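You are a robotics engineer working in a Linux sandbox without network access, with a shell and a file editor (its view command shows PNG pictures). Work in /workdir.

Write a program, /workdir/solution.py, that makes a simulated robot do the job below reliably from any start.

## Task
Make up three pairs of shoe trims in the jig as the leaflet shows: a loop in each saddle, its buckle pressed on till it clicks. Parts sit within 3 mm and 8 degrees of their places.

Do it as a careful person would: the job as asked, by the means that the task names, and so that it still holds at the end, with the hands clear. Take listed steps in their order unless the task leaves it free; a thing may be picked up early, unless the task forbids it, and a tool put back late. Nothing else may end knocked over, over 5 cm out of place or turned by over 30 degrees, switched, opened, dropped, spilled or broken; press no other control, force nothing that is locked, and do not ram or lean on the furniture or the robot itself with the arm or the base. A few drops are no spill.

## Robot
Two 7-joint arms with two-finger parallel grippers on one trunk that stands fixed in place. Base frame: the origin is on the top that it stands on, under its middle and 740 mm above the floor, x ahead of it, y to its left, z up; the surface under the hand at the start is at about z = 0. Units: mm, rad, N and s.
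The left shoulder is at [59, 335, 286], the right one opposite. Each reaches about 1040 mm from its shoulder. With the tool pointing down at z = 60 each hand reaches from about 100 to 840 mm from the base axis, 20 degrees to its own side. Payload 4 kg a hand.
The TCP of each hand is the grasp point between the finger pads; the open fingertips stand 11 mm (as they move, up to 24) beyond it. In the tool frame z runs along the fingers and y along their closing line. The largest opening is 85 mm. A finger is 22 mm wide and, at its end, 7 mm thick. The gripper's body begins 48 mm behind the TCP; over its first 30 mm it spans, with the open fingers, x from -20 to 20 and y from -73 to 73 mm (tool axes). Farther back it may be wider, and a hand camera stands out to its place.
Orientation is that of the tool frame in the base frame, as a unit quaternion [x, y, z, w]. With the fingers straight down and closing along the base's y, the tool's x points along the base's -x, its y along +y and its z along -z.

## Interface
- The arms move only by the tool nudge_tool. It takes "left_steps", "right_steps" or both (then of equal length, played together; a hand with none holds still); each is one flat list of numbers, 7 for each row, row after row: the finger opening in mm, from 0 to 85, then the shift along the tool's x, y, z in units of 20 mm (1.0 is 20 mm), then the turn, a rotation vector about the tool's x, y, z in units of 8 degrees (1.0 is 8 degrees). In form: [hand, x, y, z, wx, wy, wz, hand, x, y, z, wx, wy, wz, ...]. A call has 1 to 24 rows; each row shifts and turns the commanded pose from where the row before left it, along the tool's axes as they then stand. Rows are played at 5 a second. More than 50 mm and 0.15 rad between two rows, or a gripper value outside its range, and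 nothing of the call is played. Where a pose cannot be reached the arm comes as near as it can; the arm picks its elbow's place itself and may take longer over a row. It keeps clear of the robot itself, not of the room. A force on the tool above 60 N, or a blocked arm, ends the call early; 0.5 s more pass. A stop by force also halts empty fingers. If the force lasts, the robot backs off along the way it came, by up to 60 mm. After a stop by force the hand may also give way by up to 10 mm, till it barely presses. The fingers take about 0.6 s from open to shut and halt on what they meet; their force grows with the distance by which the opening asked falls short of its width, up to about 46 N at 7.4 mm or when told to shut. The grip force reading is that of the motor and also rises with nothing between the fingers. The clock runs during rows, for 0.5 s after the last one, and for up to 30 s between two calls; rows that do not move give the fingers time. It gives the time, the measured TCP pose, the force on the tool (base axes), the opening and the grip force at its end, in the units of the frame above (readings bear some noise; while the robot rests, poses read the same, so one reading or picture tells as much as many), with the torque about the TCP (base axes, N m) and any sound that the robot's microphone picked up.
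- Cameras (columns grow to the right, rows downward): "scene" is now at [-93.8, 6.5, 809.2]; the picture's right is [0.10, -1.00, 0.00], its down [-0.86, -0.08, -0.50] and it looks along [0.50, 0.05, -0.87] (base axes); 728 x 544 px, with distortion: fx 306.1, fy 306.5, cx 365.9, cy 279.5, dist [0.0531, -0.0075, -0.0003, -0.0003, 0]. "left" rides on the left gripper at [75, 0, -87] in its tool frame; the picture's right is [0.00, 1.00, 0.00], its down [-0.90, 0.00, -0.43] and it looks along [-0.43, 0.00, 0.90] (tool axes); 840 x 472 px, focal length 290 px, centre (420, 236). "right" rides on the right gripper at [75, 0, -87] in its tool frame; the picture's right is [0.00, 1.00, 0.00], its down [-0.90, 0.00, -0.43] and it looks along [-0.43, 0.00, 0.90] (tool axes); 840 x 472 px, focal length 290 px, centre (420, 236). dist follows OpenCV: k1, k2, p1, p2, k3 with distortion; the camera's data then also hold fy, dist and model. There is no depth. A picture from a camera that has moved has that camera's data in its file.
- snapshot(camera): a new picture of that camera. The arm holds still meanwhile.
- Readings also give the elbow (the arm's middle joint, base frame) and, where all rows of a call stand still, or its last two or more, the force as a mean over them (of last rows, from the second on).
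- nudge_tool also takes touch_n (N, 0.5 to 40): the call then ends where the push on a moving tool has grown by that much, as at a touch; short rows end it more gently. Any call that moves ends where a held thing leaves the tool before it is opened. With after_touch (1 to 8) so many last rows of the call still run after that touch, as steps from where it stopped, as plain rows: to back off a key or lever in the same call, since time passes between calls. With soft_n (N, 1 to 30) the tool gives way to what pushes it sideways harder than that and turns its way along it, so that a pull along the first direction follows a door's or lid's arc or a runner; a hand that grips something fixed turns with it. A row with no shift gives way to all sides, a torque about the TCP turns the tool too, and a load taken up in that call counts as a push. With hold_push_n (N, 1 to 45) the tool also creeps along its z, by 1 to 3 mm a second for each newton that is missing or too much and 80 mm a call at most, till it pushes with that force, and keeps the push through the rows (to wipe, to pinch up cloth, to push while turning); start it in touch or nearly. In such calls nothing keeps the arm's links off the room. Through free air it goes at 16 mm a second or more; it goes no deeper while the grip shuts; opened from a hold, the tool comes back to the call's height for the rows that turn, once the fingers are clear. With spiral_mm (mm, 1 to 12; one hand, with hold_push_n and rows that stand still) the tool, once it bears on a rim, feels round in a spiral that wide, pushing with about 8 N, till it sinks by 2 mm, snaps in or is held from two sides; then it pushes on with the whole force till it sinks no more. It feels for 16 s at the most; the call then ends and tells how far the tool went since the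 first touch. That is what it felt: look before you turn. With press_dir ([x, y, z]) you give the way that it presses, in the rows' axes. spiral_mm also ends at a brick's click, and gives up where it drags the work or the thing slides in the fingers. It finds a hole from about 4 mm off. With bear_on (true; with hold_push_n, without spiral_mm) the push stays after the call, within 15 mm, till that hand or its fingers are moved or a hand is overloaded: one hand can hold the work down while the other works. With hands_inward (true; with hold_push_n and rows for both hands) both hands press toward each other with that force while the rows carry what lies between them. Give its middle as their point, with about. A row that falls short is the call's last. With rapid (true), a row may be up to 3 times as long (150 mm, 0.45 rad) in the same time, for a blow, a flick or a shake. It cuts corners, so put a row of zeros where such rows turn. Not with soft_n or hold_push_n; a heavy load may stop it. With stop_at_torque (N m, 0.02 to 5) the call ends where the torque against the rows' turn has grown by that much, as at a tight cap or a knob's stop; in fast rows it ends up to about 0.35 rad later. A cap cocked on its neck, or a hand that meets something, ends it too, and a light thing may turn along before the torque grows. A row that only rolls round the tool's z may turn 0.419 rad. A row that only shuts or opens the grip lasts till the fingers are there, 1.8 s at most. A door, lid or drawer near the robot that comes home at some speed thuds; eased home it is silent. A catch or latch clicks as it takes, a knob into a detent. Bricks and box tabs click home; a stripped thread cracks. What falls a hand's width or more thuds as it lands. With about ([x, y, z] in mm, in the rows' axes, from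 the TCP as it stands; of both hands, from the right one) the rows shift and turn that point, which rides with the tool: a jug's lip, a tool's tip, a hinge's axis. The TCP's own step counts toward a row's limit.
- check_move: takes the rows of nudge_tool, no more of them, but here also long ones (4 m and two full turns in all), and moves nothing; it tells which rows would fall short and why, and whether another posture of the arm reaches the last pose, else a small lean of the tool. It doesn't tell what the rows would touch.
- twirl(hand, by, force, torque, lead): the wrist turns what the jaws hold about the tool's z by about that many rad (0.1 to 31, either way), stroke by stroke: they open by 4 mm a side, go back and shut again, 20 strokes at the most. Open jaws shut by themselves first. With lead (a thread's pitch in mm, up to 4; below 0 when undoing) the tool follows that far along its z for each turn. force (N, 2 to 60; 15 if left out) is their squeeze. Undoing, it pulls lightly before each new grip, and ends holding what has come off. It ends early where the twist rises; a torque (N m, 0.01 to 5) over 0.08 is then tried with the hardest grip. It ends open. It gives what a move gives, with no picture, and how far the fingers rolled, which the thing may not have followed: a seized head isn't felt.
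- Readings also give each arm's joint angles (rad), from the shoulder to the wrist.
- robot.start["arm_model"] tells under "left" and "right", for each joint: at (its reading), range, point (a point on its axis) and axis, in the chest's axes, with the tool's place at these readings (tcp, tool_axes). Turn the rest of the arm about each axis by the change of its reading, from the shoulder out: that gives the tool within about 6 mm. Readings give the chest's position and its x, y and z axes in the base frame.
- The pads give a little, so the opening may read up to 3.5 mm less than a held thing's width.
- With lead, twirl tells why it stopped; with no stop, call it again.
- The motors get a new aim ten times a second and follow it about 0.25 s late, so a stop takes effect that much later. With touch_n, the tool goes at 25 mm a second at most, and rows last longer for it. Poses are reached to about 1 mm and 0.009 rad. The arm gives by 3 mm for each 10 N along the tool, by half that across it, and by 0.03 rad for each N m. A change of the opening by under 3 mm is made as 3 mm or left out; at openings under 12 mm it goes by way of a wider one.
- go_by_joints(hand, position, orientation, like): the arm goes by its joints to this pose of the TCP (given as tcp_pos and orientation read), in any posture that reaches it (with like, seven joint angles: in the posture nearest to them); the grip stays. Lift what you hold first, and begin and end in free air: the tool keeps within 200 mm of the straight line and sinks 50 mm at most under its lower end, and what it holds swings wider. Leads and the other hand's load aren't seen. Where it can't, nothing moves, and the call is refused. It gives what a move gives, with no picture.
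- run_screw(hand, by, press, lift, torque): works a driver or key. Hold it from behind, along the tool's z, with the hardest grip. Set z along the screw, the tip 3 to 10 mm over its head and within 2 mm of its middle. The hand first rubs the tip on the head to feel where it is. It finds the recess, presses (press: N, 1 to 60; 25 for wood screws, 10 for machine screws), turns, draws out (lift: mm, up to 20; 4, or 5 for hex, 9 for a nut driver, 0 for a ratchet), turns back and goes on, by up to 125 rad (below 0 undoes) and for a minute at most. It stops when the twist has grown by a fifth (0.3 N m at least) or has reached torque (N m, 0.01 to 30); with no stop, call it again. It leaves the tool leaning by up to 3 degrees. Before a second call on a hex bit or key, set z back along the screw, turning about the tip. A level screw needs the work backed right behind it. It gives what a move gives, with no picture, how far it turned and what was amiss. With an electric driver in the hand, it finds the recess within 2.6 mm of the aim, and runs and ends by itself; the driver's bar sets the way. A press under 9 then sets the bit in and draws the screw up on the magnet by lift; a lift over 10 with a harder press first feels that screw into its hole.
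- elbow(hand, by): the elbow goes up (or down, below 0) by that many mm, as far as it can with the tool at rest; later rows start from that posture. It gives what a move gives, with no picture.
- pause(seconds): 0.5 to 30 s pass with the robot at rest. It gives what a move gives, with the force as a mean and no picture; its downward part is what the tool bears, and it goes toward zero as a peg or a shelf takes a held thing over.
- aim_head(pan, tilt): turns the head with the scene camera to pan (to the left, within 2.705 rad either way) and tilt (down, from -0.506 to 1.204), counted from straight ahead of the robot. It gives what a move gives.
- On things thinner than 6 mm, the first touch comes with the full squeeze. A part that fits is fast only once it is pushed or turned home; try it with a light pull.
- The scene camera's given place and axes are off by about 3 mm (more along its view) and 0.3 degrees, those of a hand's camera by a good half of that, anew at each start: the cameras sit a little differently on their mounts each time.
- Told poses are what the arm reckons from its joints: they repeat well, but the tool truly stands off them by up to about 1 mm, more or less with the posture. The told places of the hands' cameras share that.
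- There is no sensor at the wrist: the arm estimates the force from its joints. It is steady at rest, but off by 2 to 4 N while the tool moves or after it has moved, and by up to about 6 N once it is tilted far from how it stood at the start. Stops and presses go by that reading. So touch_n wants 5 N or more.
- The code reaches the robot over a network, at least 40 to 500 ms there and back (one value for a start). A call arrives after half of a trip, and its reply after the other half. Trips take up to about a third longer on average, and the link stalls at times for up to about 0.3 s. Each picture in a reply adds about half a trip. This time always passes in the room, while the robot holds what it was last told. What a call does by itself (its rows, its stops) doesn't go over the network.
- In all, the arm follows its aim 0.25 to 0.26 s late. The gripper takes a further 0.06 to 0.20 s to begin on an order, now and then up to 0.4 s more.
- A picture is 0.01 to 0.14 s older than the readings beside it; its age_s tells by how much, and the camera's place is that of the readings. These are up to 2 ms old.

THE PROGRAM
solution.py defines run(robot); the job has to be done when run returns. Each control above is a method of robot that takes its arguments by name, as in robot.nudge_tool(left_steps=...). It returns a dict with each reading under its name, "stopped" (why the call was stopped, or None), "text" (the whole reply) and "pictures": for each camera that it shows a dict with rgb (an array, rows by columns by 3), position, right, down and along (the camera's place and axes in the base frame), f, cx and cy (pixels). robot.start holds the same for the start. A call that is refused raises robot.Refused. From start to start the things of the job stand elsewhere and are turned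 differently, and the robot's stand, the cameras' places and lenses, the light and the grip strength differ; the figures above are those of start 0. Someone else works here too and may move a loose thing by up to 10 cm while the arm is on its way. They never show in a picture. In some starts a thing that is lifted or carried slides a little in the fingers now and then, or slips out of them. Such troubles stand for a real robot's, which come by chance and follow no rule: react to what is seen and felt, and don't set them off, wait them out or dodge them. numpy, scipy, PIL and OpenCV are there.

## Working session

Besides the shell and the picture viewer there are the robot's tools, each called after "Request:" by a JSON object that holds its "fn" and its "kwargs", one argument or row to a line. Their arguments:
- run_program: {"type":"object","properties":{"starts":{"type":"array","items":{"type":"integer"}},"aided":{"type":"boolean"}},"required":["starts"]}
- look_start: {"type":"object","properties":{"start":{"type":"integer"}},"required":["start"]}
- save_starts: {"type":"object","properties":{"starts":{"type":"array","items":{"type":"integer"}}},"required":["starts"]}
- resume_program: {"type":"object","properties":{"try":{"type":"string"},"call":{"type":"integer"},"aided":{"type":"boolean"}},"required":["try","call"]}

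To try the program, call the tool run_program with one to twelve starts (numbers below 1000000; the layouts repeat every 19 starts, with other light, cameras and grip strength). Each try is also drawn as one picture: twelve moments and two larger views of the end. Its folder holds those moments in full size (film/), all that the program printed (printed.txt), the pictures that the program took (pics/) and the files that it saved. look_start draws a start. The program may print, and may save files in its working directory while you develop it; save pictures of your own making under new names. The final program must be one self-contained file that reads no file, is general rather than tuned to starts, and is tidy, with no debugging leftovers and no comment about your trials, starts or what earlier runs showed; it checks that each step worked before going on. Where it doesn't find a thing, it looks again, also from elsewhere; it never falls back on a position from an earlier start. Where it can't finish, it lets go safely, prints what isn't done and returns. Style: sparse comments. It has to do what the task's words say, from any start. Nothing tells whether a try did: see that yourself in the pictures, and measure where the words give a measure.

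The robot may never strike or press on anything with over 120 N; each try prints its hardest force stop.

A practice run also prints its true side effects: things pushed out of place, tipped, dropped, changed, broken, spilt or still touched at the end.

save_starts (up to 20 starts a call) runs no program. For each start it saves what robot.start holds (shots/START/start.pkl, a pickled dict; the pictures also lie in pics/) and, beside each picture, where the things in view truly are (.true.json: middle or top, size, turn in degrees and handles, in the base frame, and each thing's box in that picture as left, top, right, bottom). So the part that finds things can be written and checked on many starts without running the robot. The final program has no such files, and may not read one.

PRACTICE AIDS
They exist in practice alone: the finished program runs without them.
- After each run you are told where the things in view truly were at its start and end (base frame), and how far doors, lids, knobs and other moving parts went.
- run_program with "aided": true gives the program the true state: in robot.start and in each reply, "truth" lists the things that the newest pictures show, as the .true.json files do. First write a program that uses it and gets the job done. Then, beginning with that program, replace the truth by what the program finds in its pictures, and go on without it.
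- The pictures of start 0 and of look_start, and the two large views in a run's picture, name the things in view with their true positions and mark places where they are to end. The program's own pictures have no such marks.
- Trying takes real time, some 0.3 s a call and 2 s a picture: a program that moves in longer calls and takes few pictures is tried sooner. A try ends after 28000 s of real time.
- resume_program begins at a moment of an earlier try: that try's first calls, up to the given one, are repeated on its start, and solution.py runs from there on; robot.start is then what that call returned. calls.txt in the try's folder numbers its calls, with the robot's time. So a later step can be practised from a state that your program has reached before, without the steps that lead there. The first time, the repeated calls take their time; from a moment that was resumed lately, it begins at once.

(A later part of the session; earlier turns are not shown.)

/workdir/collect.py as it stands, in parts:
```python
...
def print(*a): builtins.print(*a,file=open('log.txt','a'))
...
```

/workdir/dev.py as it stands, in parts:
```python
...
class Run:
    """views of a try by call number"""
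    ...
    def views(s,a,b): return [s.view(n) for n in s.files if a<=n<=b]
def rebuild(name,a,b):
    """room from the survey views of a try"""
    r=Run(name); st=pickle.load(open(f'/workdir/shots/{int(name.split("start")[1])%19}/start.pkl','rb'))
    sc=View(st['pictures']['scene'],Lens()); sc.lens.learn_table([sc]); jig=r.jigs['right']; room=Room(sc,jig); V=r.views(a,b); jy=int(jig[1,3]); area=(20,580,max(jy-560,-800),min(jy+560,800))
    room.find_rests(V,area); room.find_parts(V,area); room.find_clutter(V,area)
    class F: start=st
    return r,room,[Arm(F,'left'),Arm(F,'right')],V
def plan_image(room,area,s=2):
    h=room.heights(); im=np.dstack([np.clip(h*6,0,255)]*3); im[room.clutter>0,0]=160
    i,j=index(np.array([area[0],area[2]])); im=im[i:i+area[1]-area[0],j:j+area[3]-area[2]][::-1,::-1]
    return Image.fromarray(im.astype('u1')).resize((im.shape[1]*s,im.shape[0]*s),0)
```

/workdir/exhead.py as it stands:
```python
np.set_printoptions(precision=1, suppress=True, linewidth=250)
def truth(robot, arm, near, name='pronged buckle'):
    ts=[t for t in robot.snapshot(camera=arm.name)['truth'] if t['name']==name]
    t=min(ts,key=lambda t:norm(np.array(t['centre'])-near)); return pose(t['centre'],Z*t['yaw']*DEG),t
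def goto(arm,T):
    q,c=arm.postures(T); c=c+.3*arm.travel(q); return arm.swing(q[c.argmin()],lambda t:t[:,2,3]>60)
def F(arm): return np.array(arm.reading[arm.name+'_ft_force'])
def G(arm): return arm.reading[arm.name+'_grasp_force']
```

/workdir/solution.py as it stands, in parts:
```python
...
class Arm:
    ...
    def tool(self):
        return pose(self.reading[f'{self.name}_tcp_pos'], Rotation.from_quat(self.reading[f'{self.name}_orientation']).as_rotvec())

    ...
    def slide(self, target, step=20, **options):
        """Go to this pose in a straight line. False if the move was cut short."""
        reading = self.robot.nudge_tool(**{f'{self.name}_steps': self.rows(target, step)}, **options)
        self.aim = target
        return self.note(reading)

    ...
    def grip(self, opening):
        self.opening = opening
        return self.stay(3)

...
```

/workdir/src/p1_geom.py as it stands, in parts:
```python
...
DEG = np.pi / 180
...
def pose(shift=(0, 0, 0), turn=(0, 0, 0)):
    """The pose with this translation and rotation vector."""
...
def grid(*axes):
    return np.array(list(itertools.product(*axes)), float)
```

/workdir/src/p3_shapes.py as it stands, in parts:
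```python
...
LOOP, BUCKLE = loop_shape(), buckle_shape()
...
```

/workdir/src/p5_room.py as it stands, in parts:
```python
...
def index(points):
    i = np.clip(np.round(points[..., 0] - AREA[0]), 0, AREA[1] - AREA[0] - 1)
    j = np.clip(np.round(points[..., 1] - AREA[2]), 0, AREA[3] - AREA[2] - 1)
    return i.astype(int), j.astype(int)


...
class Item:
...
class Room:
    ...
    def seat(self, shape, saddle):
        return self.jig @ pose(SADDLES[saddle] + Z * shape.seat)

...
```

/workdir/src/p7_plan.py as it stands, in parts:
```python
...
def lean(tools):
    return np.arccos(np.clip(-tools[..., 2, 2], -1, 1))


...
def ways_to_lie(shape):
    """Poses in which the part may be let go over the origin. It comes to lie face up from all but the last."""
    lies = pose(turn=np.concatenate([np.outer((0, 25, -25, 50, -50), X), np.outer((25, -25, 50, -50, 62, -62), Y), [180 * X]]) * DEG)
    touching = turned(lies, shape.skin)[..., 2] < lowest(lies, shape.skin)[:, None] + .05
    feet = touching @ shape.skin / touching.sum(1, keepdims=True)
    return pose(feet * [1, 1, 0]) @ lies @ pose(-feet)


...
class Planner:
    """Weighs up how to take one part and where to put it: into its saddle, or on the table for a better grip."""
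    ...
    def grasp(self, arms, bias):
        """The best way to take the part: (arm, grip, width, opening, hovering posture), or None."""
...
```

Request:
{"fn": "run_program", "kwargs": {
  "starts": [39,40,44,46,47,51,54],
  "aided": true
}}

```text
start 39: the program ran to its end; ended at 2842 s after 1403 calls; force stops 1, the hardest at 60 N; side effects: none; picture: runs/032_start39/film.png
truly, at the start (base frame, mm): slotted loop middle [167.0, 132.0, 6.0], turned 88.0 degrees; slotted loop middle [208.0, 238.0, 9.0], turned 158.0 degrees; slotted loop middle [353.0, 213.0, 12.0], turned 179.0 degrees; slotted loop middle [168.0, 397.0, 6.0], turned -167.0 degrees; slotted loop middle [443.0, 381.0, 6.0], turned -35.0 degrees; slotted loop middle [206.0, 37.0, 18.0], turned -92.0 degrees; pronged buckle middle [157.0, -175.0, 23.0], turned -3.0 degrees; pronged buckle middle [249.0, -57.0, 23.0], turned -2.0 degrees; pronged buckle middle [160.0, -55.0, 23.0], turned -1.0 degrees; pronged buckle middle [248.0, -116.0, 23.0], turned 0.0 degrees; pronged buckle middle [158.0, -115.0, 23.0], turned 1.0 degrees; pronged buckle middle [247.0, -176.0, 23.0], turned 2.0 degrees; leaflet middle [529.0, 34.0, 133.0], turned -91.0 degrees; gauge peg middle [355.0, 516.0, 45.0], turned -90.0 degrees; buckle rest middle [203.0, -116.0, 9.0], turned -91.0 degrees; fine hole punch middle [355.0, 560.0, 34.0], turned -90.0 degrees
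truly, at the end (base frame, mm):

start 40: the program ran to its end; ended at 2802 s after 1227 calls; force stops 4, the hardest at 72 N; side effects: none; picture: runs/032_start40/film.png
truly, at the start (base frame, mm): slotted loop middle [236.0, 313.0, 6.0], turned 64.0 degrees; slotted loop middle [171.0, 153.0, 6.0], turned -87.0 degrees; slotted loop middle [238.0, 128.0, 24.0], turned -92.0 degrees; slotted loop middle [436.0, 47.0, 6.0], turned -63.0 degrees; slotted loop middle [308.0, 288.0, 6.0], turned 94.0 degrees; slotted loop middle [368.0, 151.0, 24.0], turned -18.0 degrees; pronged buckle middle [253.0, -378.0, 23.0], turned 29.0 degrees; pronged buckle middle [268.0, -229.0, 23.0], turned 30.0 degrees; pronged buckle middle [191.0, -275.0, 23.0], turned 31.0 degrees; pronged buckle middle [299.0, -280.0, 23.0], turned 32.0 degrees; pronged buckle middle [222.0, -326.0, 23.0], turned 33.0 degrees; pronged buckle middle [330.0, -332.0, 23.0], turned 34.0 degrees; loop rest middle [319.0, 159.0, 9.0], turned -90.0 degrees; leaflet middle [603.0, -59.0, 133.0], turned -85.0 degrees; buckle rest middle [260.0, -303.0, 9.0], turned -59.0 degrees; gauge peg middle [355.0, 366.0, 45.0], turned -90.0 degrees
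truly, at the end (base frame, mm):

start 44: the program ran to its end; ended at 2429 s after 1203 calls; force stops 7, the hardest at 66 N; side effects: none; picture: runs/032_start44/film.png
truly, at the start (base frame, mm): slotted loop middle [308.0, 314.0, 15.0], turned -95.0 degrees; slotted loop middle [391.0, 305.0, 6.0], turned -141.0 degrees; slotted loop middle [425.0, -87.0, 12.0], turned 35.0 degrees; slotted loop middle [197.0, -16.0, 12.0], turned -60.0 degrees; slotted loop middle [268.0, 147.0, 15.0], turned -131.0 degrees; slotted loop middle [428.0, 39.0, 6.0], turned -85.0 degrees; pronged buckle middle [219.0, -303.0, 23.0], turned -18.0 degrees; pronged buckle middle [339.0, -214.0, 23.0], turned -17.0 degrees; pronged buckle middle [253.0, -188.0, 23.0], turned -16.0 degrees; pronged buckle middle [322.0, -271.0, 23.0], turned -15.0 degrees; pronged buckle middle [236.0, -246.0, 23.0], turned -14.0 degrees; pronged buckle middle [305.0, -329.0, 23.0], turned -13.0 degrees; leaflet middle [591.0, -24.0, 133.0], turned -86.0 degrees; buckle rest middle [279.0, -259.0, 9.0], turned -106.0 degrees; loop rest middle [258.0, 224.0, 9.0], turned -106.0 degrees; gauge peg middle [355.0, 416.0, 45.0], turned -90.0 degrees
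truly, at the end (base frame, mm): slotted loop middle [355.0, 64.0, 32.0], turned -180.0 degrees; slotted loop middle [267.0, 64.0, 32.0], turned -180.0 degrees; slotted loop middle [267.0, 0.0, 32.0], turned 0.0 degrees; slotted loop middle [355.0, 0.0, 32.0], turned 0.0 degrees; slotted loop middle [355.0, -64.0, 32.0], turned 180.0 degrees; slotted loop middle [267.0, -64.0, 32.0], turned 0.0 degrees; pronged buckle middle [355.0, 64.0, 38.0], turned 0.0 degrees; pronged buckle middle [267.0, 64.0, 38.0], turned 0.0 degrees; pronged buckle middle [267.0, 0.0, 38.0], turned 1.0 degrees; pronged buckle middle [355.0, 0.0, 38.0], turned 0.0 degrees; pronged buckle middle [355.0, -64.0, 38.0], turned 1.0 degrees; pronged buckle middle [267.0, -64.0, 38.0], turned -180.0 degrees; fine hole punch middle [305.0, 504.0, 34.0], turned -90.0 degrees; wide hole punch middle [355.0, 504.0, 34.0], turned -90.0 degrees; gauge peg middle [305.0, 460.0, 45.0], turned -90.0 degrees; leather swatch middle [279.0, -650.0, 19.0], turned -90.0 degrees
All six trims are made up.

start 46: the program ran to its end; ended at 1615 s after 815 calls; force stops 0; side effects: none; picture: runs/032_start46/film.png
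truly, at the start (base frame, mm): slotted loop middle [165.0, 306.0, 6.0], turned 104.0 degrees; slotted loop middle [469.0, 400.0, 12.0], turned 97.0 degrees; slotted loop middle [391.0, 259.0, 15.0], turned 59.0 degrees; slotted loop middle [413.0, 171.0, 12.0], turned 111.0 degrees; slotted loop middle [216.0, 450.0, 6.0], turned -44.0 degrees; slotted loop middle [484.0, 299.0, 9.0], turned 73.0 degrees; pronged buckle middle [284.0, -230.0, 23.0], turned 23.0 degrees; pronged buckle middle [314.0, -83.0, 23.0], turned 24.0 degrees; pronged buckle middle [233.0, -121.0, 23.0], turned 25.0 degrees; pronged buckle middle [340.0, -137.0, 23.0], turned 26.0 degrees; pronged buckle middle [258.0, -175.0, 23.0], turned 27.0 degrees; pronged buckle middle [365.0, -191.0, 23.0], turned 28.0 degrees; leaflet middle [578.0, 12.0, 133.0], turned -88.0 degrees; loop rest middle [372.0, 347.0, 9.0], turned -92.0 degrees; buckle rest middle [299.0, -156.0, 9.0], turned -65.0 degrees; gauge peg middle [355.0, 516.0, 45.0], turned -90.0 degrees
truly, at the end (base frame, mm): slotted loop middle [268.0, 164.0, 32.0], turned -180.0 degrees; slotted loop middle [355.0, 164.0, 32.0], turned 0.0 degrees; slotted loop middle [355.0, 100.0, 32.0], turned 0.0 degrees; slotted loop middle [268.0, 100.0, 32.0], turned -180.0 degrees; slotted loop middle [267.0, 36.0, 32.0], turned 0.0 degrees; slotted loop middle [355.0, 36.0, 32.0], turned 0.0 degrees; pronged buckle middle [268.0, 164.0, 38.0], turned 0.0 degrees; pronged buckle middle [355.0, 164.0, 38.0], turned 0.0 degrees; pronged buckle middle [355.0, 100.0, 38.0], turned 0.0 degrees; pronged buckle middle [268.0, 100.0, 38.0], turned 0.0 degrees; pronged buckle middle [267.0, 36.0, 38.0], turned 1.0 degrees; pronged buckle middle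 [355.0, 36.0, 38.0], turned 0.0 degrees; gauge peg middle [305.0, 560.0, 45.0], turned -90.0 degrees; fine hole punch middle [305.0, 604.0, 34.0], turned -90.0 degrees; wide hole punch middle [355.0, 604.0, 34.0], turned -90.0 degrees; fine hole punch middle [355.0, 560.0, 34.0], turned -90.0 degrees
All six trims are made up.

start 47: the program ran to its end; ended at 2619 s after 1366 calls; force stops 0; side effects: none; picture: runs/032_start47/film.png
truly, at the start (base frame, mm): slotted loop middle [284.0, 382.0, 9.0], turned -146.0 degrees; slotted loop middle [131.0, 253.0, 6.0], turned -79.0 degrees; slotted loop middle [264.0, 174.0, 6.0], turned -167.0 degrees; slotted loop middle [369.0, 119.0, 12.0], turned 118.0 degrees; slotted loop middle [375.0, 357.0, 15.0], turned 55.0 degrees; slotted loop middle [399.0, 262.0, 12.0], turned 8.0 degrees; pronged buckle middle [82.0, -209.0, 23.0], turned -13.0 degrees; pronged buckle middle [193.0, -109.0, 23.0], turned -12.0 degrees; pronged buckle middle [105.0, -92.0, 23.0], turned -11.0 degrees; pronged buckle middle [182.0, -168.0, 23.0], turned -10.0 degrees; pronged buckle middle [94.0, -151.0, 23.0], turned -9.0 degrees; pronged buckle middle [170.0, -227.0, 23.0], turned -8.0 degrees; leaflet middle [548.0, -22.0, 133.0], turned -84.0 degrees; loop rest middle [311.0, 279.0, 9.0], turned -87.0 degrees; gauge peg middle [305.0, 466.0, 45.0], turned -90.0 degrees; wide hole punch middle [255.0, 466.0, 34.0], turned -90.0 degrees
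truly, at the end (base frame, mm): slotted loop middle [305.0, 114.0, 32.0], turned -180.0 degrees; slotted loop middle [217.0, 114.0, 32.0], turned 0.0 degrees; slotted loop middle [217.0, 50.0, 32.0], turned -180.0 degrees; slotted loop middle [305.0, 50.0, 32.0], turned 0.0 degrees; slotted loop middle [305.0, -14.0, 32.0], turned 0.0 degrees; slotted loop middle [217.0, -14.0, 32.0], turned 0.0 degrees; pronged buckle middle [217.0, 114.0, 38.0], turned 0.0 degrees; pronged buckle middle [305.0, 114.0, 38.0], turned 0.0 degrees; pronged buckle middle [255.0, -45.0, 22.0], turned 95.0 degrees; pronged buckle middle [305.0, 50.0, 38.0], turned 0.0 degrees; pronged buckle middle [217.0, -14.0, 38.0], turned 0.0 degrees; pronged buckle middle [305.0, -14.0, 38.0], turned 0.0 degrees; wide hole punch middle [305.0, 554.0, 34.0], turned -90.0 degrees; fine hole punch middle [255.0, 554.0, 34.0], turned -90.0 degrees; gauge peg middle [255.0, 510.0, 45.0], turned -90.0 degrees; fine hole punch middle [305.0, 510.0, 34.0], turned -90.0 degrees
Not done: the silver buckle of the near row.

start 51: the program ran to its end; ended at 1317 s after 729 calls; force stops 2, the hardest at 60 N; side effects: none; picture: runs/032_start51/film.png
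truly, at the start (base frame, mm): slotted loop middle [413.0, -313.0, 13.0], turned -107.0 degrees; slotted loop middle [395.0, -124.0, 6.0], turned 108.0 degrees; slotted loop middle [134.0, -398.0, 6.0], turned 7.0 degrees; slotted loop middle [319.0, -190.0, 13.0], turned -1.0 degrees; slotted loop middle [144.0, -114.0, 6.0], turned -124.0 degrees; slotted loop middle [254.0, -120.0, 16.0], turned 83.0 degrees; pronged buckle middle [161.0, -568.0, 23.0], turned -22.0 degrees; pronged buckle middle [287.0, -486.0, 23.0], turned -21.0 degrees; pronged buckle middle [202.0, -455.0, 23.0], turned -20.0 degrees; pronged buckle middle [266.0, -543.0, 23.0], turned -19.0 degrees; pronged buckle middle [181.0, -512.0, 23.0], turned -18.0 degrees; pronged buckle middle [245.0, -599.0, 23.0], turned -17.0 degrees; leaflet middle [575.0, -254.0, 133.0], turned -86.0 degrees; leather swatch middle [123.0, -950.0, 19.0], turned -90.0 degrees; leather swatch middle [201.0, -950.0, 19.0], turned -90.0 degrees; swatch rest middle [240.0, -950.0, 9.0], turned -90.0 degrees
truly, at the end (base frame, mm): slotted loop middle [267.0, -236.0, 32.0], turned -180.0 degrees; slotted loop middle [355.0, -236.0, 32.0], turned 0.0 degrees; slotted loop middle [267.0, -300.0, 32.0], turned 0.0 degrees; slotted loop middle [354.0, -300.0, 32.0], turned 0.0 degrees; slotted loop middle [266.0, -364.0, 32.0], turned -180.0 degrees; slotted loop middle [355.0, -364.0, 32.0], turned 0.0 degrees; pronged buckle middle [267.0, -236.0, 38.0], turned -180.0 degrees; pronged buckle middle [355.0, -236.0, 38.0], turned 0.0 degrees; pronged buckle middle [267.0, -300.0, 38.0], turned 0.0 degrees; pronged buckle middle [354.0, -300.0, 38.0], turned 0.0 degrees; pronged buckle middle [266.0, -364.0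, 38.0], turned 0.0 degrees; pronged buckle middle [355.0, -364.0, 38.0], turned -180.0 degrees; buckle rest middle [224.0, -527.0, 9.0], turned -110.0 degrees; leaflet middle [609.0, 390.0, 133.0], turned -90.0 degrees
All six trims are made up.

start 54: the program ran to its end; ended at 2066 s after 1073 calls; force stops 0; side effects: none; picture: runs/032_start54/film.png
truly, at the start (base frame, mm): slotted loop middle [355.0, 362.0, 6.0], turned 139.0 degrees; slotted loop middle [143.0, 393.0, 6.0], turned -14.0 degrees; slotted loop middle [127.0, 251.0, 6.0], turned 70.0 degrees; slotted loop middle [367.0, 232.0, 9.0], turned 86.0 degrees; slotted loop middle [278.0, 333.0, 15.0], turned 103.0 degrees; slotted loop middle [196.0, 268.0, 16.0], turned 114.0 degrees; pronged buckle middle [94.0, -241.0, 23.0], turned 11.0 degrees; pronged buckle middle [155.0, -104.0, 23.0], turned 12.0 degrees; pronged buckle middle [68.0, -124.0, 23.0], turned 13.0 degrees; pronged buckle middle [169.0, -163.0, 23.0], turned 14.0 degrees; pronged buckle middle [81.0, -183.0, 23.0], turned 15.0 degrees; pronged buckle middle [182.0, -221.0, 23.0], turned 16.0 degrees; leaflet middle [522.0, 20.0, 133.0], turned -84.0 degrees; gauge peg middle [305.0, 466.0, 45.0], turned -90.0 degrees; loop rest middle [255.0, 270.0, 9.0], turned -90.0 degrees; fine hole punch middle [305.0, 510.0, 34.0], turned -90.0 degrees
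truly, at the end (base frame, mm): slotted loop middle [217.0, 114.0, 32.0], turned 0.0 degrees; slotted loop middle [305.0, 114.0, 32.0], turned 0.0 degrees; slotted loop middle [217.0, 50.0, 32.0], turned 0.0 degrees; slotted loop middle [305.0, 50.0, 32.0], turned 0.0 degrees; slotted loop middle [305.0, -14.0, 32.0], turned 0.0 degrees; slotted loop middle [217.0, -14.0, 32.0], turned -180.0 degrees; pronged buckle middle [305.0, 114.0, 38.0], turned 0.0 degrees; pronged buckle middle [217.0, 114.0, 38.0], turned 179.0 degrees; pronged buckle middle [217.0, 50.0, 38.0], turned 1.0 degrees; pronged buckle middle [305.0, 50.0, 38.0], turned 1.0 degrees; pronged buckle middle [305.0, -14.0, 38.0], turned 1.0 degrees; pronged buckle middle [217.0, -14.0, 38.0], turned 0.0 degrees; wide hole punch middle [305.0, 554.0, 34.0], turned -90.0 degrees; fine hole punch middle [255.0, 554.0, 34.0], turned -90.0 degrees; gauge peg middle [255.0, 510.0, 45.0], turned -90.0 degrees; fine hole punch middle [305.0, 510.0, 34.0], turned -90.0 degrees
All six trims are made up.
```

```bash
cd /workdir && cat > cz <<'E'
#!/bin/sh
# story without the plain successes
./ch $1 ${2:-0} ${3:-99999} 999 ${5:-200} | grep -vE '^#[0-9]+ [a-zA-Z]+ \[[^]]*\] y\S+ t\S+ i:[0-9.]+( t[0-9]+ e\[[^]]*\][0-9]+)? p:[LR] w29/[0-9]+ insT sitsT( pressT)?( sitsT\*? A[0-9]+)? *$' | head -${4:-70}
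E
chmod +x cz; for s in 39 40; do echo "=== $s"; ./cz 032_start$s; done
```

```text
=== 39
S 
#39 tanL [166 131 6 ] y87 t178 i:0.79 t176 e[-0 1 0]178 LEFT p:L w29/61 S A12 
#115 blackL [430 612 27] y88 t168 i:False S sitsT A11 
#151 blackL [431 569 30] y86 t173 i:False S sitsT A11 
#191 blackL [352 213 12] y178 t151 i:0.84 t152 e[-0 0 0]153 p:L w66/38 REF laid [480 500 6] y-30 t0 
#215 blackL [166 396 7] y12 t3 i:0.78 t1 e[0 -0 0]0 p:L w29/26 CHAOS (([-145, 295, 6 ]), -166, 0) S 
#287 redL [204 36 18] y87 t0 i:0.84 t1 e[-0 0 0]0 p:L w66/6 laid [360 -60 6] y60 t0 
#333 tanL [162 133 4] y89 t171 i:0.75 t178 e[0 0 0]179 p:L w29/59 REF REF REF F:lay_aside1401 REF REF laid [480 380 6] y60 t0 
#414 redL [360 -60 6] y60 t0 i:0.78 t0 e[-0 1 0 ]0 p:L w29/1 insT sitsT* A6 
#448 blackB [158 -158 22] y-2 t0 i:0.58 t0 e[0 1 -0]0 LEFT p:L w29/0 S 
#597 blackB [52 -54 3] y-3 t180 i:0.44 t180 e[-0 -1 -1]180 F:shove1347 SHOVE  [40 -51 3] 
#619 blackB [40 -51 3] y-4 t180 i:0.43 t180 e[-0 -1 -1]180 SHOVE None 
#631 blackB [44 -52 3] y-1 t180 i:0.46 t180 e[-1 -1 -1]180 SHOVE None 
#643 blackB [43 -52 3] y-0 t180 i:0.41 t180 e[-1 -1 1]180 SHOVE None 
#655 blackB [410 577 31] y91 t0 i:False 
#660 blackB [43 -52 6] y-0 t180 i:0.43 t180 e[-1 -1 -1]180 SHOVE None S 
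#698 blackB [-44 -19 24] y9 t0 i:False 
#707 blackB [-74 -1 32] y170 t114 REF REF REF i:0.27 SHOVE None 
#723 blackB [-51 -34 45] y-164 t0 i:0.20 SHOVE None 
#734 blackB [-37 37 24] y1 t14 i:False 
#734 blackB [43 -52 3] y0 t180 i:0.40 SHOVE None S 
#771 blackB [-35 -26 19] y172 t55 i:0.20 SHOVE None 
#782 blackB [-62 -22 20] y166 t60 i:False REF S 
#819 blackB [412 582 27] y44 t145 i:False 
#864 goldB [247 -176 22] y179 t0 i:0.63 p:R w29/6 insT sitsT 60N pressT sitsT* A1 
#911 blackB [-66 -63 16] y80 t0 REF REF REF REF REF REF REF REF REF REF REF REF REF REF REF REF REF REF REF REF REF REF REF REF REF REF REF REF REF REF REF REF REF REF REF REF REF REF REF REF REF REF 
#1003 blackB [-31 49 23] y131 t0 REF LEFT REF REF REF REF REF REF REF REF REF i:0.21 SHOVE None 
#1032 blackB [-17 17 49] y-147 t172 i:0.19 SHOVE None REF S 
#1080 blackB [-75 15 21] y90 t150 REF REF REF REF REF REF REF REF REF REF REF REF REF REF REF REF REF REF REF REF REF REF REF REF i:0.30 SHOVE None 
#1123 blackB [-29 -12 9] y23 t17 i:0.21 SHOVE None 
#1141 blackB [-61 -13 21] y-2 t151 i:False S 
#1167 blackB [-5 -25 26] y167 t93 i:0.23 SHOVE None REF S 
#1213 blackB [-30 -15 7] y24 t149 i:False S 
#1255 blackB [-76 14 22 ] y78 t148 REF REF REF REF REF REF REF REF REF REF REF REF REF REF REF REF REF REF REF REF REF REF REF REF REF REF REF REF REF REF REF REF REF REF REF REF REF REF REF REF REF R
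END calls 1404 time 2842 real 2649 cpu 272 rss 308
=== 40
S 
#38 tanL [235 312 6] y64 t1 i:0.87 t1 e[0 -0 0]0 p:L w29/25 laid [140 20 6] y30 t0 
#184 redL [365 149 27 ] y162 t1 i:0.95 t0 e[0 -0 -0]0 p:L w29/1 insT sitsT* A6 
#217 blackB [426 437 14] y89 t118 i:False S 
#251 blackB [248 -375 18] y28 t0 i:0.67 t0 e[-1 1 -0]0 p:R w29/12 laid [400 -220 4] y60 t0 
#271 blackB [400 -220 4] y60 t0 i:0.65 t0 e[-0 1 -0]0 p:R w29/0 CHAOS (([117, -148 , 5 ]), -50, 180) S 
#351 silverB [191 -276 22] y29 t0 i:0.60 t0 e[0 -1 -0]0 p:L w29/0 CHAOS (([-104 , -254, 11 ]), 22, 180) S 
#432 goldB [220 -324 22] y32 t0 i:0.63 t0 e[0 -1 -0]0 p:L w29/0 60N insT sitsT pressT 
#469 blackB [427 -195 3] y129 t180 i:0.51 t180 e[-0 1 -1]180 p:R w55/0 laid [460 -340 3] y120 t180 
#496 blackB [460 -340 3] y120 t180 i:0.54 p:R w29/60 REF REF REF F:lay_aside1401 laid [400 -460 4] y30 t0 
#530 blackB [400 -460 4] y30 t0 i:0.62 t0 e[-0 1 -0]0 p:R w29/0 laid [300 -500 4] y30 t0 
#550 blackB [300 -500 4] y30 t0 i:0.62 t0 e[-0 1 -0]0 p:R w29/0 CHAOS {} S 
#595 blackB [313 -547 3] y47 t180 i:0.47 p:R w29/60 REF REF LEFT F:lay_aside1401 F:put_back1414 laid [314 -546 3] y46 t180 S 
#647 blackB [497 -389 3] y-4 t180 i:0.36 t180 e[-0 0 -1]180 i:0.56 t180 e[0 -1 -1]180 SHOVE None 
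#667 blackB [496 -391 3] y-4 t180 i:0.49 t180 e[0 1 -1]180 i:0.57 t180 e[0 -1 -1]180 SHOVE None 
#689 blackB [496 -391 3] y175 t180 i:0.38 t180 e[-0 0 -1]180 i:0.52 t180 e[1 -1 -1]180 SHOVE None 
#710 blackB [497 -391 3] y-4 t180 i:0.50 t180 e[0 1 -1]180 i:0.56 t180 e[0 -1 -1]180 SHOVE None 
#732 blackB [496 -391 3] y-4 t180 i:0.37 t180 e[-0 1 -1]180 i:0.53 t180 e[1 -1 -1]180 SHOVE None S 
#779 blackB [429 433 34] y87 t0 i:False S 
#814 blackB [432 470 17] y90 t16 i:False 
#824 blackB [429 427 24] y87 t0 i:False S S 
#886 blackB [433 521 28 ] y87 t9 i:False 
#897 silverB [203 -303 9] y21 t180 i:0.40 t180 e[-1 0 -1]180 i:0.49 t180 e[0 -2 -1]180 F:shove1347 SHOVE  [206 -307 9] 
#923 silverB [206 -307 9] y20 t180 i:0.37 t180 e[-1 1 -1]180 i:0.45 t180 e[0 -2 -1]180 F:shove1347 SHOVE  [138 -349 10 ] 
#954 silverB [138 -349 10 ] y21 t180 i:0.45 p:R w29/54 laid [440 -260 3] y90 t180 
#982 silverB [440 -260 3] y90 t180 i:0.37 t180 e[-1 0 -1]180 p:R w29/60 REF REF 60N F:lay_aside1401 REF REF F:lay_aside1401 REF REF F:lay_aside1401 REF REF F:lay_aside1401 REF REF F:lay_aside1401 F:pu
#1026 silverB [439 -259 3] y91 t180 i:0.37 t180 e[-1 1 -1]180 p:R w29/60 LEFT F:lay_aside1401 F:put_back1414 laid [438 -256 3] y93 t180 S 
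#1075 silverB [234 445 23] y71 t42 i:False 
#1079 silverB [462 -180 4] y30 t0 i:0.21 t0 e[-0 0 -0]0 p:R w29/0 insT sitsF S sitsT* A3 
#1147 silverB [257 -49 41] y-172 t18 i:0.40 t14 e[0 -0 0]16 p:L w29/15 CHAOS (([-44 , -30, 17 ]), 163, 180) S sitsT* A3 
#1201 silverB [266 -81 18] y163 t180 i:0.27 t180 e[-1 1 -1]180 p:R w55/0 LEFT F:lay_aside1401 F:put_back1414 laid [265 -80 15] y164 t180 
END calls 1228 time 2801 real 2663 cpu 276 rss 308
```

```bash
cd /workdir && ./lg 032_start40 982 1030 50 230 | cut -c1-230; ./al 032_start40 994 1008 2>&1 | cut -c1-200
```

```text
 #982 laid [440. -260. 3.8] y90.0 t180.0
 #982 deliver False
#982 t2235 choose silver buckle [440. -260. 3.8] y90.0 t180.0
 #993 inspect right 0.37 [439.8 -259.6 3.8] y91.1 t180.0 err [-1.2 0.4 -1.2] -0.9 tilt 180
 #1001 lower h 0.1 [440.2 -281.8 21.9] y91.1 t120.0 off [-0.4 0.2] F [2.5, -3.1, 0.5]
 #1003 pick right w29 lean 60
 #1004 held w28.8  [-4.8 0.4 28.1] pitch -119.9 roll -0.1 | was  [-4.8 0.4 28.1] pitch -119.9 roll -0.1 err [0.1 -0.1 0.6] 2.1 tilt 180
 REFUSED 1006 go_by_joints [518.1 -65.3 380.1] right [0.9 0.6 0. 1. 0.6 1.7 0.5] it found no way there; nothing moved
 REFUSED 1007 go_by_joints [851.6 -265.9 489. ] right [0.2 0.5 0. 1.3 1.4 0.2 0.1] it found no way there; nothing moved
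 #1008 go_by_joints stopped: stopped (right hand): the force on the tool passed its limit at 60 N (the readings are from after the stop); the commanded pose is now the measured on 
 #1008 FAIL lay_aside 1401 right [459.6 -132.4 42.9] y90.3 t122.1 at [717.4 -321.4 367.5] w 28.8
 REFUSED 1009 go_by_joints [463.5 -265.1 217.2] right [-0.1 0.4 -0. 1.8 -0.4 1.1 -0.6] it found no way there; nothing moved
 REFUSED 1010 go_by_joints [719.9 -516. 332.1] right [-0.2 0.4 0. 1.7 0.8 0.2 -0.4] it found no way there; nothing moved
 #1011 go_by_joints stopped: stopped (right hand): the arm was blocked (hand on something outside); the commanded pose is now the measured one 
 #1011 FAIL lay_aside 1401 right [460.4 -107.6 42.9] y-89.7 t122.1 at [717.3 -320.1 375.7] w 28.8
 REFUSED 1012 go_by_joints [367.6 -419.8 203.4] right [-0.2 0.9 -0. 1.3 0.1 1.9 0.1] it found no way there; nothing moved
 REFUSED 1013 go_by_joints [717.8 -631.3 273.3] right [-0.2 0.6 0. 1.4 1.1 0.6 -0.2] it found no way there; nothing moved
 #1014 go_by_joints stopped: stopped (right hand): the force on the tool passed its limit at 67 N (the readings are from after the stop); the commanded pose is now the measured on 
 #1014 FAIL lay_aside 1401 right [367.6 -419.6 42.9] y0.3 t122.1 at [717.5 -318.7 373.7] w 28.8
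 REFUSED 1015 go_by_joints [541.7 -343.4 268.3] right [0.4 0.4 -0. 1.7 0.8 1.1 0.6] it found no way there; nothing moved
 REFUSED 1016 go_by_joints [768.6 -343.3 374.5] right [0.1 0.4 0.1 1.7 1.4 0.2 0. ] it found no way there; nothing moved
 #1017 go_by_joints stopped: stopped (right hand): the force on the tool passed its limit at 72 N (the readings are from after the stop); the commanded pose is now the measured on 
 #1017 FAIL lay_aside 1401 right [399.6 -372.4 42.9] y90.3 t122.1 at [717.8 -313.3 370.1] w 28.8
 REFUSED 1018 go_by_joints [488.1 -426. 188.8] right [0.3 0.4 -0. 2.1 1.1 0.9 0.3] it found no way there; nothing moved
 REFUSED 1019 go_by_joints [700. -355.1 273.2] right [0.1 0.4 0.1 1.9 1.5 0.1 -0.1] it found no way there; nothing moved
 #1020 FAIL lay_aside 1401 right [439.6 -452.4 42.9] y90.3 t122.1 at [719.9 -319.3 340.1] w 28.8
 #1024 lower h 3.5 [439.8 -281.6 22. ] y91.5 t119.9 off [0.6 0.6] F [3.2, -1.9, 0.3]
 #1026 FAIL put_back 1414 right [439.8 -281.6 22. ] y91.5 t119.9 at [439. -281.5 97.4] w 37.2
 #1026 laid [439.8 -259.6 3.8] y91.1 t180.0
 #1026 deliver False
#1026 t2319 choose silver buckle [439.8 -259.6 3.8] y91.1 t180.0
994 nudge r [434.2,-250.6,104.1] F [1.6,-0.6,-0.9] w 41.5 0.1 42.0 
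995 go_by r [322.3,-329.3,155.1] F [1.7,-0.6,-1.4] w 41.5 0.0 
996 go_by r [346.0,-227.7,194.3] F [2.1,-1.5,0.3] w 41.5 0.1 
997 go_by r [440.5,-281.3,96.0] F [2.3,-1.0,-0.3] w 41.5 0.0 
1000 nudge r [440.5,-281.6,37.8] F [2.3,-1.8,0.5] w 41.5 0.0 42.0 touch_n: 15 
1001 nudge r [439.8,-281.6,22.0] F [2.5,-3.1,0.5] w 41.5 0.0 42.0 touch_n: 6 
1002 nudge r [440.2,-281.9,22.6] F [1.8,-3.2,2.9] w 28.8 54.9 17.0 
1003 nudge r [440.1,-281.1,97.8] F [2.9,-2.5,0.7] w 28.8 54.6 17.0 
1005 go_by r [551.4,-345.7,315.6] F [0.5,-0.6,-1.4] w 28.8 54.4 
1008 go_by r [717.4,-321.4,367.5] F [-2.9,-1.5,0.0] w 28.8 54.6 stopped (rige on the tool passed its limit at 60 N (the readings a
```

```bash
cd /workdir && ./lg 032_start40 595 622 50 230 | cut -c1-200; ./al 032_start40 606 620 2>&1 | cut -c1-200; ./lg 032_start40 1201 1228 50 230 | cut -c1-200;  ./al 032_start40 1210 1226 2>&1 | cut -c1-200
```

```text
#595 t1262 SURVEY 2 rests; black b 0.60 [313 -548 4]; silver b 0.55 [211 -299 22]; gold b 0.55 [330 -331 23]; silver b 0.27 [235 445 23]; black b 0.24 [432 446 13]; black b 0.24 [430 480 35]
#595 t1262 choose black buckle [313.4 -547.6 3.8] y47.0 t180.0
 #606 inspect right 0.47 [314.1 -546.8 3.8] y46.0 t180.0 
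 #613 lower h 0.3 [298.6 -562.8 21.9] y46.0 t120.0 off [-0.1 0.2] F [2.7, -1.9, -0.8]
 #615 pick right w29 lean 60
 #616 held w28.8  [-4.9 0.2 28.4] pitch -119.8 roll -0.1 | was  [-4.9 0.2 28.4] pitch -119.8 roll -0.1 err [0.2 0. -0.3] 2.0 tilt 180
 REFUSED 618 go_by_joints [126.1 -145.3 246.7] right [1.4 0.5 0. 1.8 0.1 1.7 0.1] it found no way there; nothing moved
 REFUSED 619 go_by_joints [596.3 -397.8 167.2] right [-0. 0.4 0. 2.1 1.2 0.2 -0.1] it found no way there; nothing moved
 #622 go_by_joints stopped: stopped (right hand): the held thing left the tool; the commanded pose is now the measured one heard: thud
 #622 FAIL lay_aside 1401 right [139.8 -52.1 42.6] y90.2 t122.2 at [561.2 -305.2 165.2] w 17.2
 #622 FAIL put_back 1414 right [298.5 -562.6 22.2] y46.2 t119.8 at [561.2 -305.2 165.2] w 17.2
 #622 laid [314.1 -546.8 3.8] y46.0 t180.0
 #622 deliver False
607 nudge r [301.8,-574.0,101.3] F [0.8,-0.6,-1.6] w 42.5 0.1 42.0 
608 go_by r [317.9,-560.9,169.2] F [2.0,-1.7,-2.6] w 42.5 0.0 
609 go_by r [298.6,-563.1,96.9] F [2.5,-1.3,-0.7] w 42.5 0.0 
612 nudge r [298.7,-563.0,37.6] F [2.4,-1.1,-1.2] w 42.5 0.1 42.0 touch_n: 15 
613 nudge r [298.5,-562.6,22.2] F [2.7,-1.9,-0.8] w 42.5 0.0 42.0 touch_n: 6 
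614 nudge r [298.3,-562.6,22.7] F [1.9,-1.7,1.2] w 28.8 55.3 17.0 
615 nudge r [298.6,-562.8,99.1] F [2.8,-1.6,-1.8] w 28.8 54.6 17.0 
617 go_by r [288.3,-465.3,222.5] F [2.0,-2.2,-2.2] w 28.8 54.9 
620 go_by r [497.3,-517.2,163.7] F [0.1,-1.1,-2.1] w 28.8 54.6 
 #1201 sits True buckle 0 [0.3 -0.2 0.1] y0.4 t0.0 err [-0.7 1.5 0.1] 0.0 tilt 0
 #1201 sits True buckle 1 [0.5 0.2 -0.1] y0.8 t0.0 err [-0.4 1.9 -0.1] 0.3 tilt 0
 #1201 sits True buckle 2 [0.8 -0.2 -1.2] y0.3 t0.0 err [-0.9 1.6 -1.2] 0.9 tilt 0
 #1201 sits True loop 3 [-0.6 0.3 -0.6] y0.2 t0.0 err [-0.6 2.8 -0.6] -0.3 tilt 0
 #1201 sits True loop 4 [0.1 0.1 -0.3] y0.4 t0.0 err [-0.8 2.6 -0.3] -0.1 tilt 0
 #1201 sits True loop 5 [-0. -0.3 -1. ] y0.1 t0.0 err [-1.5 2.2 -1. ] -0.3 tilt 0
#1201 t2743 AUDIT missing [('buckle', 3), ('buckle', 4), ('buckle', 5)]
#1201 t2743 choose silver buckle [266.1 -81. 18.8] y163.7 t180.0
 #1211 inspect right 0.27 [265.8 -80.3 15.8] y164.1 t180.0 err [-1.2 1.7 -1.2] 1.1 tilt 180
 #1218 lower h -0.5 [265.8 -80.3 32.9] y89.6 t180.0 off [-0.3 -0.1] F [0.8, -0.7, -0.3]
 #1220 pick right w55 lean 0
 #1221 held w54.0  [0.1 0.4 16.6] pitch 179.9 roll 0.2 | was  [0.1 0.4 16.6] pitch 179.9 roll 0.2 err [0.5 2. 0.8] 1.5 tilt 180
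 #1224   3 (right hand): the held thing left the tool; the commanded pose is now the measured one 
 #1225 lower h 2.1 [140.3 59.8 21. ] y-134.7 t179.7 off [-0.3 -0.1] F [0.6, -2.6, 0.6]
 #1226 FAIL lay_aside 1401 right [140.3 59.8 21. ] y-134.7 t179.7 at [139.7 58.9 98.5] w 43.2
 #1226 FAIL put_back 1414 right [265.5 -80.4 32.4] y89.4 t179.7 at [139.7 58.9 98.5] w 43.2
 #1226 laid [265.8 -80.3 15.8] y164.1 t180.0
 #1226 deliver False
ABORT
END calls 1228 time 2801 real 2663 cpu 276 rss 308
1210 go_by r [250.7,-109.8,114.2] F [1.7,-1.8,-0.4] w 40.5 0.2 
1212 nudge r [250.2,-109.7,114.2] F [1.6,-2.1,-0.3] w 68.5 0.1 68.2 
1213 go_by r [232.5,-115.4,124.3] F [1.5,-1.8,-0.4] w 68.5 0.1 
1214 go_by r [265.6,-80.3,92.5] F [-0.4,-1.3,-1.1] w 68.5 0.0 
1217 nudge r [265.6,-80.6,48.7] F [1.3,0.2,0.0] w 68.5 0.0 68.2 touch_n: 15 
1218 nudge r [265.5,-80.4,32.4] F [0.8,-0.7,-0.3] w 68.5 0.1 68.2 touch_n: 6 
1219 nudge r [266.3,-80.1,33.5] F [2.1,-0.3,2.0] w 54.0 48.2 43.2 
1220 nudge r [266.1,-80.1,97.4] F [0.4,-1.2,-0.4] w 54.0 48.0 43.2 
1222 go_by r [139.7,60.4,96.3] F [2.1,-2.0,-1.0] w 54.0 48.1 
1224 nudge r [139.9,59.5,77.0] F [1.7,-1.6,0.2] w 43.2 0.0 43.2 touch_n: 15 the held thing left the tool; the commanded pose is no
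1225 nudge r [140.0,59.7,23.1] F [0.6,-2.6,0.6] w 43.2 0.2 43.2 touch_n: 6 : TOUCH
1226 nudge r [139.7,58.9,98.5] F [0.4,-1.0,-0.2] w 43.2 0.1 43.2 
```

```bash
cd /workdir && cat > /tmp/t5.py <<'E'
exec(open('/workdir/dev.py').read())
r=Run('032_start39'); V=r.views(598,607); im=Image.new('RGB',(840,944))
for i,v in enumerate(V[:2]): im.paste(Image.fromarray(v.rgb),(0,472*i))
im.save('v/a.png')
r,room,arms,V=rebuild('032_start40',623,647)
im=plan_image(room,(0,680,-700,100),1); im.save('v/b.png')
it=Item(BUCKLE,'black',pose([497,-391,0],Z*-4*DEG)@ways_to_lie(BUCKLE)[-1]); room.loose=[it]
print(room.walls[index(grid(range(440,600,10),(-391,),(0,)))], room.ceiling[index(grid(range(440,600,10),(-391,),(0,)))],room.clutter[index(grid(range(440,600,10),(-391,),(0,)))])
print(Planner(room,arms,it,0,[]).grasp(arms,lambda a:0))
E
python /tmp/t5.py; ./al 032_start39 452 466 | cut -c1-180
```

```text
[0. 0. 0. 0. 0. 0. 0. 0. 0. 0. 0. 0. 0. 0. 0. 0.] [72. 72. 72. 72. 72. 72. 72. 72. 72. 72. 72. 72. 72. 72. 72. 72.] [ 0.  0.  0.  0.  0.  0.  0.  0.  0.  0.  0.  0.  0.  0. 66. 66.]
(<__main__.Arm object at 0x7ff9e5c211d0>, array([[ -0.  ,  -1.  ,   0.  ,  -0.  ],
       [  1.  ,  -0.  ,   0.  ,   0.  ],
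       [  0.  ,   0.  ,   1.  , -17.35],
       [  0.  ,   0.  ,   0.  ,   1.  ]]), np.float64(55.2), np.float64(68.2), array([-0.14,  0.58, -0.  ,  1.83,  0.  ,  0.73, -1.5 ]))
453 nudge l [167.1,-153.3,123.4] F [-1.8,-0.1,1.6] w 43.3 0.0 42.0 
454 go_by l [157.7,-173.8,98.5] F [-0.3,-2.2,-0.6] w 43.3 0.1 
457 nudge l [157.5,-173.0,60.2] F [0.3,-0.2,1.0] w 43.3 0.1 42.0 touch_n: 15 
458 nudge l [157.4,-173.8,43.9] F [-0.2,0.3,1.0] w 43.3 0.0 42.0 touch_n: 6 
459 nudge l [157.5,-173.8,44.2] F [0.5,-0.6,2.5] w 29.3 54.7 17.0 
460 nudge l [157.5,-173.4,102.0] F [2.5,-1.1,0.4] w 17.2 0.2 17.0 the held thing left the tool; the commanded pose is now the 
462 go_by l [206.0,230.4,179.7] F [1.1,-3.2,0.6] w 17.2 0.1 
464 go_by l [408.5,278.5,179.3] F [1.2,-1.4,0.3] w 17.2 0.0 
466 go_by l [407.5,479.3,179.4] F [1.0,-1.2,0.2] w 17.2 0.1 
```

View /workdir/v/a.png

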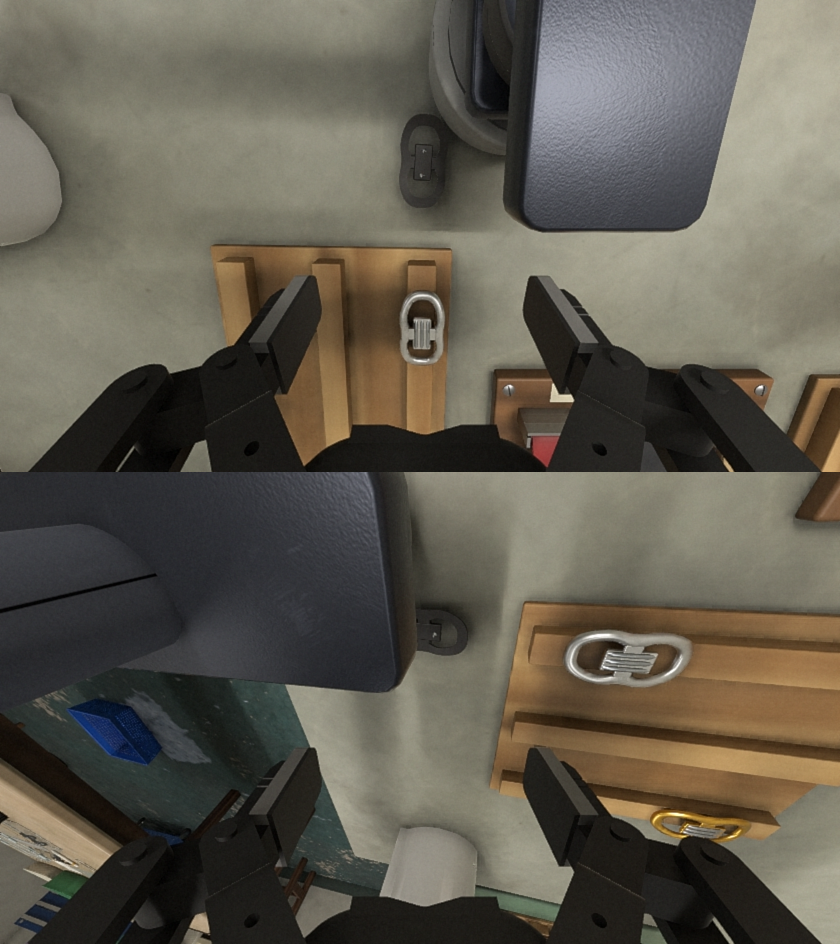

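```bash
cd /workdir && ./lg 032_start40 647 690 50 230 | cut -c1-200; cat > /tmp/t5.py <<'E'
exec(open('/workdir/dev.py').read())
r,room,arms,V=rebuild('032_start40',623,647)
for k in range(6): room.seated[LOOP,k]=Item(LOOP,'red',room.seat(LOOP,k))
for y in (-4,175):
  it=Item(BUCKLE,'black',pose([496.5,-391,0],Z*y*DEG)@ways_to_lie(BUCKLE)[-1]); room.loose=[it]
  for A in ([arms[0]],[arms[1]],arms):
    P=Planner(room,arms,it,0,[]); p=P.grasp(A,lambda a:0); print([a.name for a in A],p and (p[0].name,p[2],lean(it.pose@p[1])/DEG),P.at_best.values())
E
python /tmp/t5.py; sed -n 452,462p runs/032_start39/calls.txt; grep -c REFUSED runs/032_start39/log.txt; grep REFUSED runs/032_start39/log.txt | head -8 | cut -c1-30
```

```text
#647 t1371 SURVEY 2 rests; gold b 0.67 [329 -330 23]; black b 0.60 [497 -390 4]; silver b 0.59 [206 -303 10]
#647 t1371 choose black buckle [497.4 -389.6 3.8] y-4.1 t180.0
 #657 inspect right 0.36 [495.6 -389.5 3.8] y-4.5 t180.0 err [-0.4 0.5 -1.2] -0.5 tilt 180
 #667 inspect left 0.56 [496.9 -391.8 3.8] y-4.2 t180.0 err [0.9 -1.8 -1.2] -0.2 tilt 180
 #667 SHOVE None part [496.9 -391.8 3.8] y-4.2 t180.0
 #667 pick None
#667 t1444 choose black buckle [496.9 -391.8 3.8] y-4.2 t180.0
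 #679 inspect right 0.49 [496.1 -388.5 3.8] y-4.6 t180.0 err [0.1 1.5 -1.2] -0.6 tilt 180
 #689 inspect left 0.57 [496.9 -391.8 3.8] y175.7 t180.0 err [0.9 -1.8 -1.2] -0.3 tilt 180
 #689 SHOVE None part [496.9 -391.8 3.8] y175.7 t180.0
 #689 pick None
#689 t1510 choose black buckle [496.9 -391.8 3.8] y175.7 t180.0
['left'] None dict_values([np.float64(0.1378372846514162), np.float64(0.26323812106117866)])
['right'] ('right', np.float64(55.2), np.float64(0.0)) dict_values([np.float64(0.1378372846514162), np.float64(0.26323812106117866)])
['left', 'right'] ('right', np.float64(55.2), np.float64(0.0)) dict_values([np.float64(0.1378372846514162), np.float64(0.26323812106117866)])
['left'] ('left', np.float64(29.0), np.float64(60.00000000000001)) dict_values([np.float64(0.1378372846514162), np.float64(0.26323812106117866)])
['right'] ('right', np.float64(55.2), np.float64(0.0)) dict_values([np.float64(0.1378372846514162), np.float64(0.26323812106117866)])
['left', 'right'] ('left', np.float64(29.0), np.float64(60.00000000000001)) dict_values([np.float64(0.1378372846514162), np.float64(0.26323812106117866)])
452 1066.0 s nudge_tool
453 1067.8 s nudge_tool
454 1069.9 s nudge_tool
455 1070.3 s snapshot
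456 1074.3 s go_by_joints
457 1074.6 s snapshot
458 1077.5 s go_by_joints
459 1077.9 s snapshot
460 1080.4 s go_by_joints
461 1080.8 s snapshot
462 1084.3 s go_by_joints
247
   REFUSED 207 go_by_joints [5
   REFUSED 349 go_by_joints [5
   REFUSED 351 go_by_joints [5
   REFUSED 352 go_by_joints [6
   REFUSED 353 go_by_joints [4
   REFUSED 354 go_by_joints [5
   REFUSED 709 go_by_joints [-
   REFUSED 711 go_by_joints [-
```

```bash
cd /workdir && cat > ex13.py <<'E'
SQ = 24
def run(robot):
    arm=Arm(robot,'left'); print(arm.tool[:3,3],arm.width); p=arm.tool[:3,3].copy()
    arm.grip(SQ); print('w',arm.width,G(arm))
    r=arm.slide(pose(Z*58)@arm.aim,step=12); print(r,arm.tool[:3,3],arm.width,G(arm),arm.reading.get('heard'))
    robot.pause(seconds=1)
    arm.slide(pose(Z*120)@arm.aim,step=20); print(arm.width)
    print([(t['centre'],t['yaw'],t['tilt']) for t in robot.snapshot(camera='left')['truth'] if t['name']=='pronged buckle'])
E
cat src/p[1-7]*.py exhead.py ex13.py > solution.py
```

```text
(no output)
```

Request:
{"fn": "resume_program", "kwargs": {
  "try": "032_start39",
  "call": 452,
  "aided": true
}}

```text
start 39: the program ran to its end; ended at 1072 s after 5 calls; force stops 0; side effects: tj buckle black0 is still touched; picture: runs/033_start39/film.png
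truly, at the start (base frame, mm): slotted loop middle [167.0, 132.0, 6.0], turned 88.0 degrees; slotted loop middle [208.0, 238.0, 9.0], turned 158.0 degrees; slotted loop middle [353.0, 213.0, 12.0], turned 179.0 degrees; slotted loop middle [168.0, 397.0, 6.0], turned -167.0 degrees; slotted loop middle [443.0, 381.0, 6.0], turned -35.0 degrees; slotted loop middle [206.0, 37.0, 18.0], turned -92.0 degrees; pronged buckle middle [157.0, -175.0, 23.0], turned -3.0 degrees; pronged buckle middle [249.0, -57.0, 23.0], turned -2.0 degrees; pronged buckle middle [160.0, -55.0, 23.0], turned -1.0 degrees; pronged buckle middle [248.0, -116.0, 23.0], turned 0.0 degrees; pronged buckle middle [158.0, -115.0, 23.0], turned 1.0 degrees; pronged buckle middle [247.0, -176.0, 23.0], turned 2.0 degrees; leaflet middle [529.0, 34.0, 133.0], turned -91.0 degrees; gauge peg middle [355.0, 516.0, 45.0], turned -90.0 degrees; buckle rest middle [203.0, -116.0, 9.0], turned -91.0 degrees; fine hole punch middle [355.0, 560.0, 34.0], turned -90.0 degrees
truly, at the end (base frame, mm): slotted loop middle [267.0, 164.0, 32.0], turned 0.0 degrees; slotted loop middle [355.0, 164.0, 32.0], turned 180.0 degrees; slotted loop middle [355.0, 100.0, 32.0], turned 0.0 degrees; slotted loop middle [288.0, 285.0, 12.0], turned -178.0 degrees; slotted loop middle [355.0, 36.0, 32.0], turned 0.0 degrees; slotted loop middle [267.0, 36.0, 32.0], turned -180.0 degrees; pronged buckle middle [158.0, -173.0, 201.0], turned -4.0 degrees; pronged buckle middle [249.0, -57.0, 23.0], turned -2.0 degrees; pronged buckle middle [160.0, -55.0, 23.0], turned -1.0 degrees; pronged buckle middle [248.0, -116.0, 23.0], turned 0.0 degrees; pronged buckle middle [158.0, -115.0, 23.0], turned 1.0 degrees; pronged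 buckle middle [247.0, -176.0, 23.0], turned 2.0 degrees; buckle rest middle [203.0, -116.0, 9.0], turned -91.0 degrees; leather swatch middle [279.0, -550.0, 19.0], turned -90.0 degrees; leather swatch middle [357.0, -550.0, 19.0], turned -90.0 degrees; leather swatch middle [201.0, -550.0, 19.0], turned -90.0 degrees
[ 157.3 -173.7   44.1] 43.3
w 28.8 26.7
True [ 157.7 -173.6  102.4] 28.8 26.3 None
28.8
[([158.0, -173.0, 201.0], -4.0, 0), ([249.0, -57.0, 23.0], -2.0, 0), ([160.0, -55.0, 23.0], -1.0, 0), ([248.0, -116.0, 23.0], 0.0, 0), ([158.0, -115.0, 23.0], 1.0, 0), ([247.0, -176.0, 23.0], 2.0, 0)]
```

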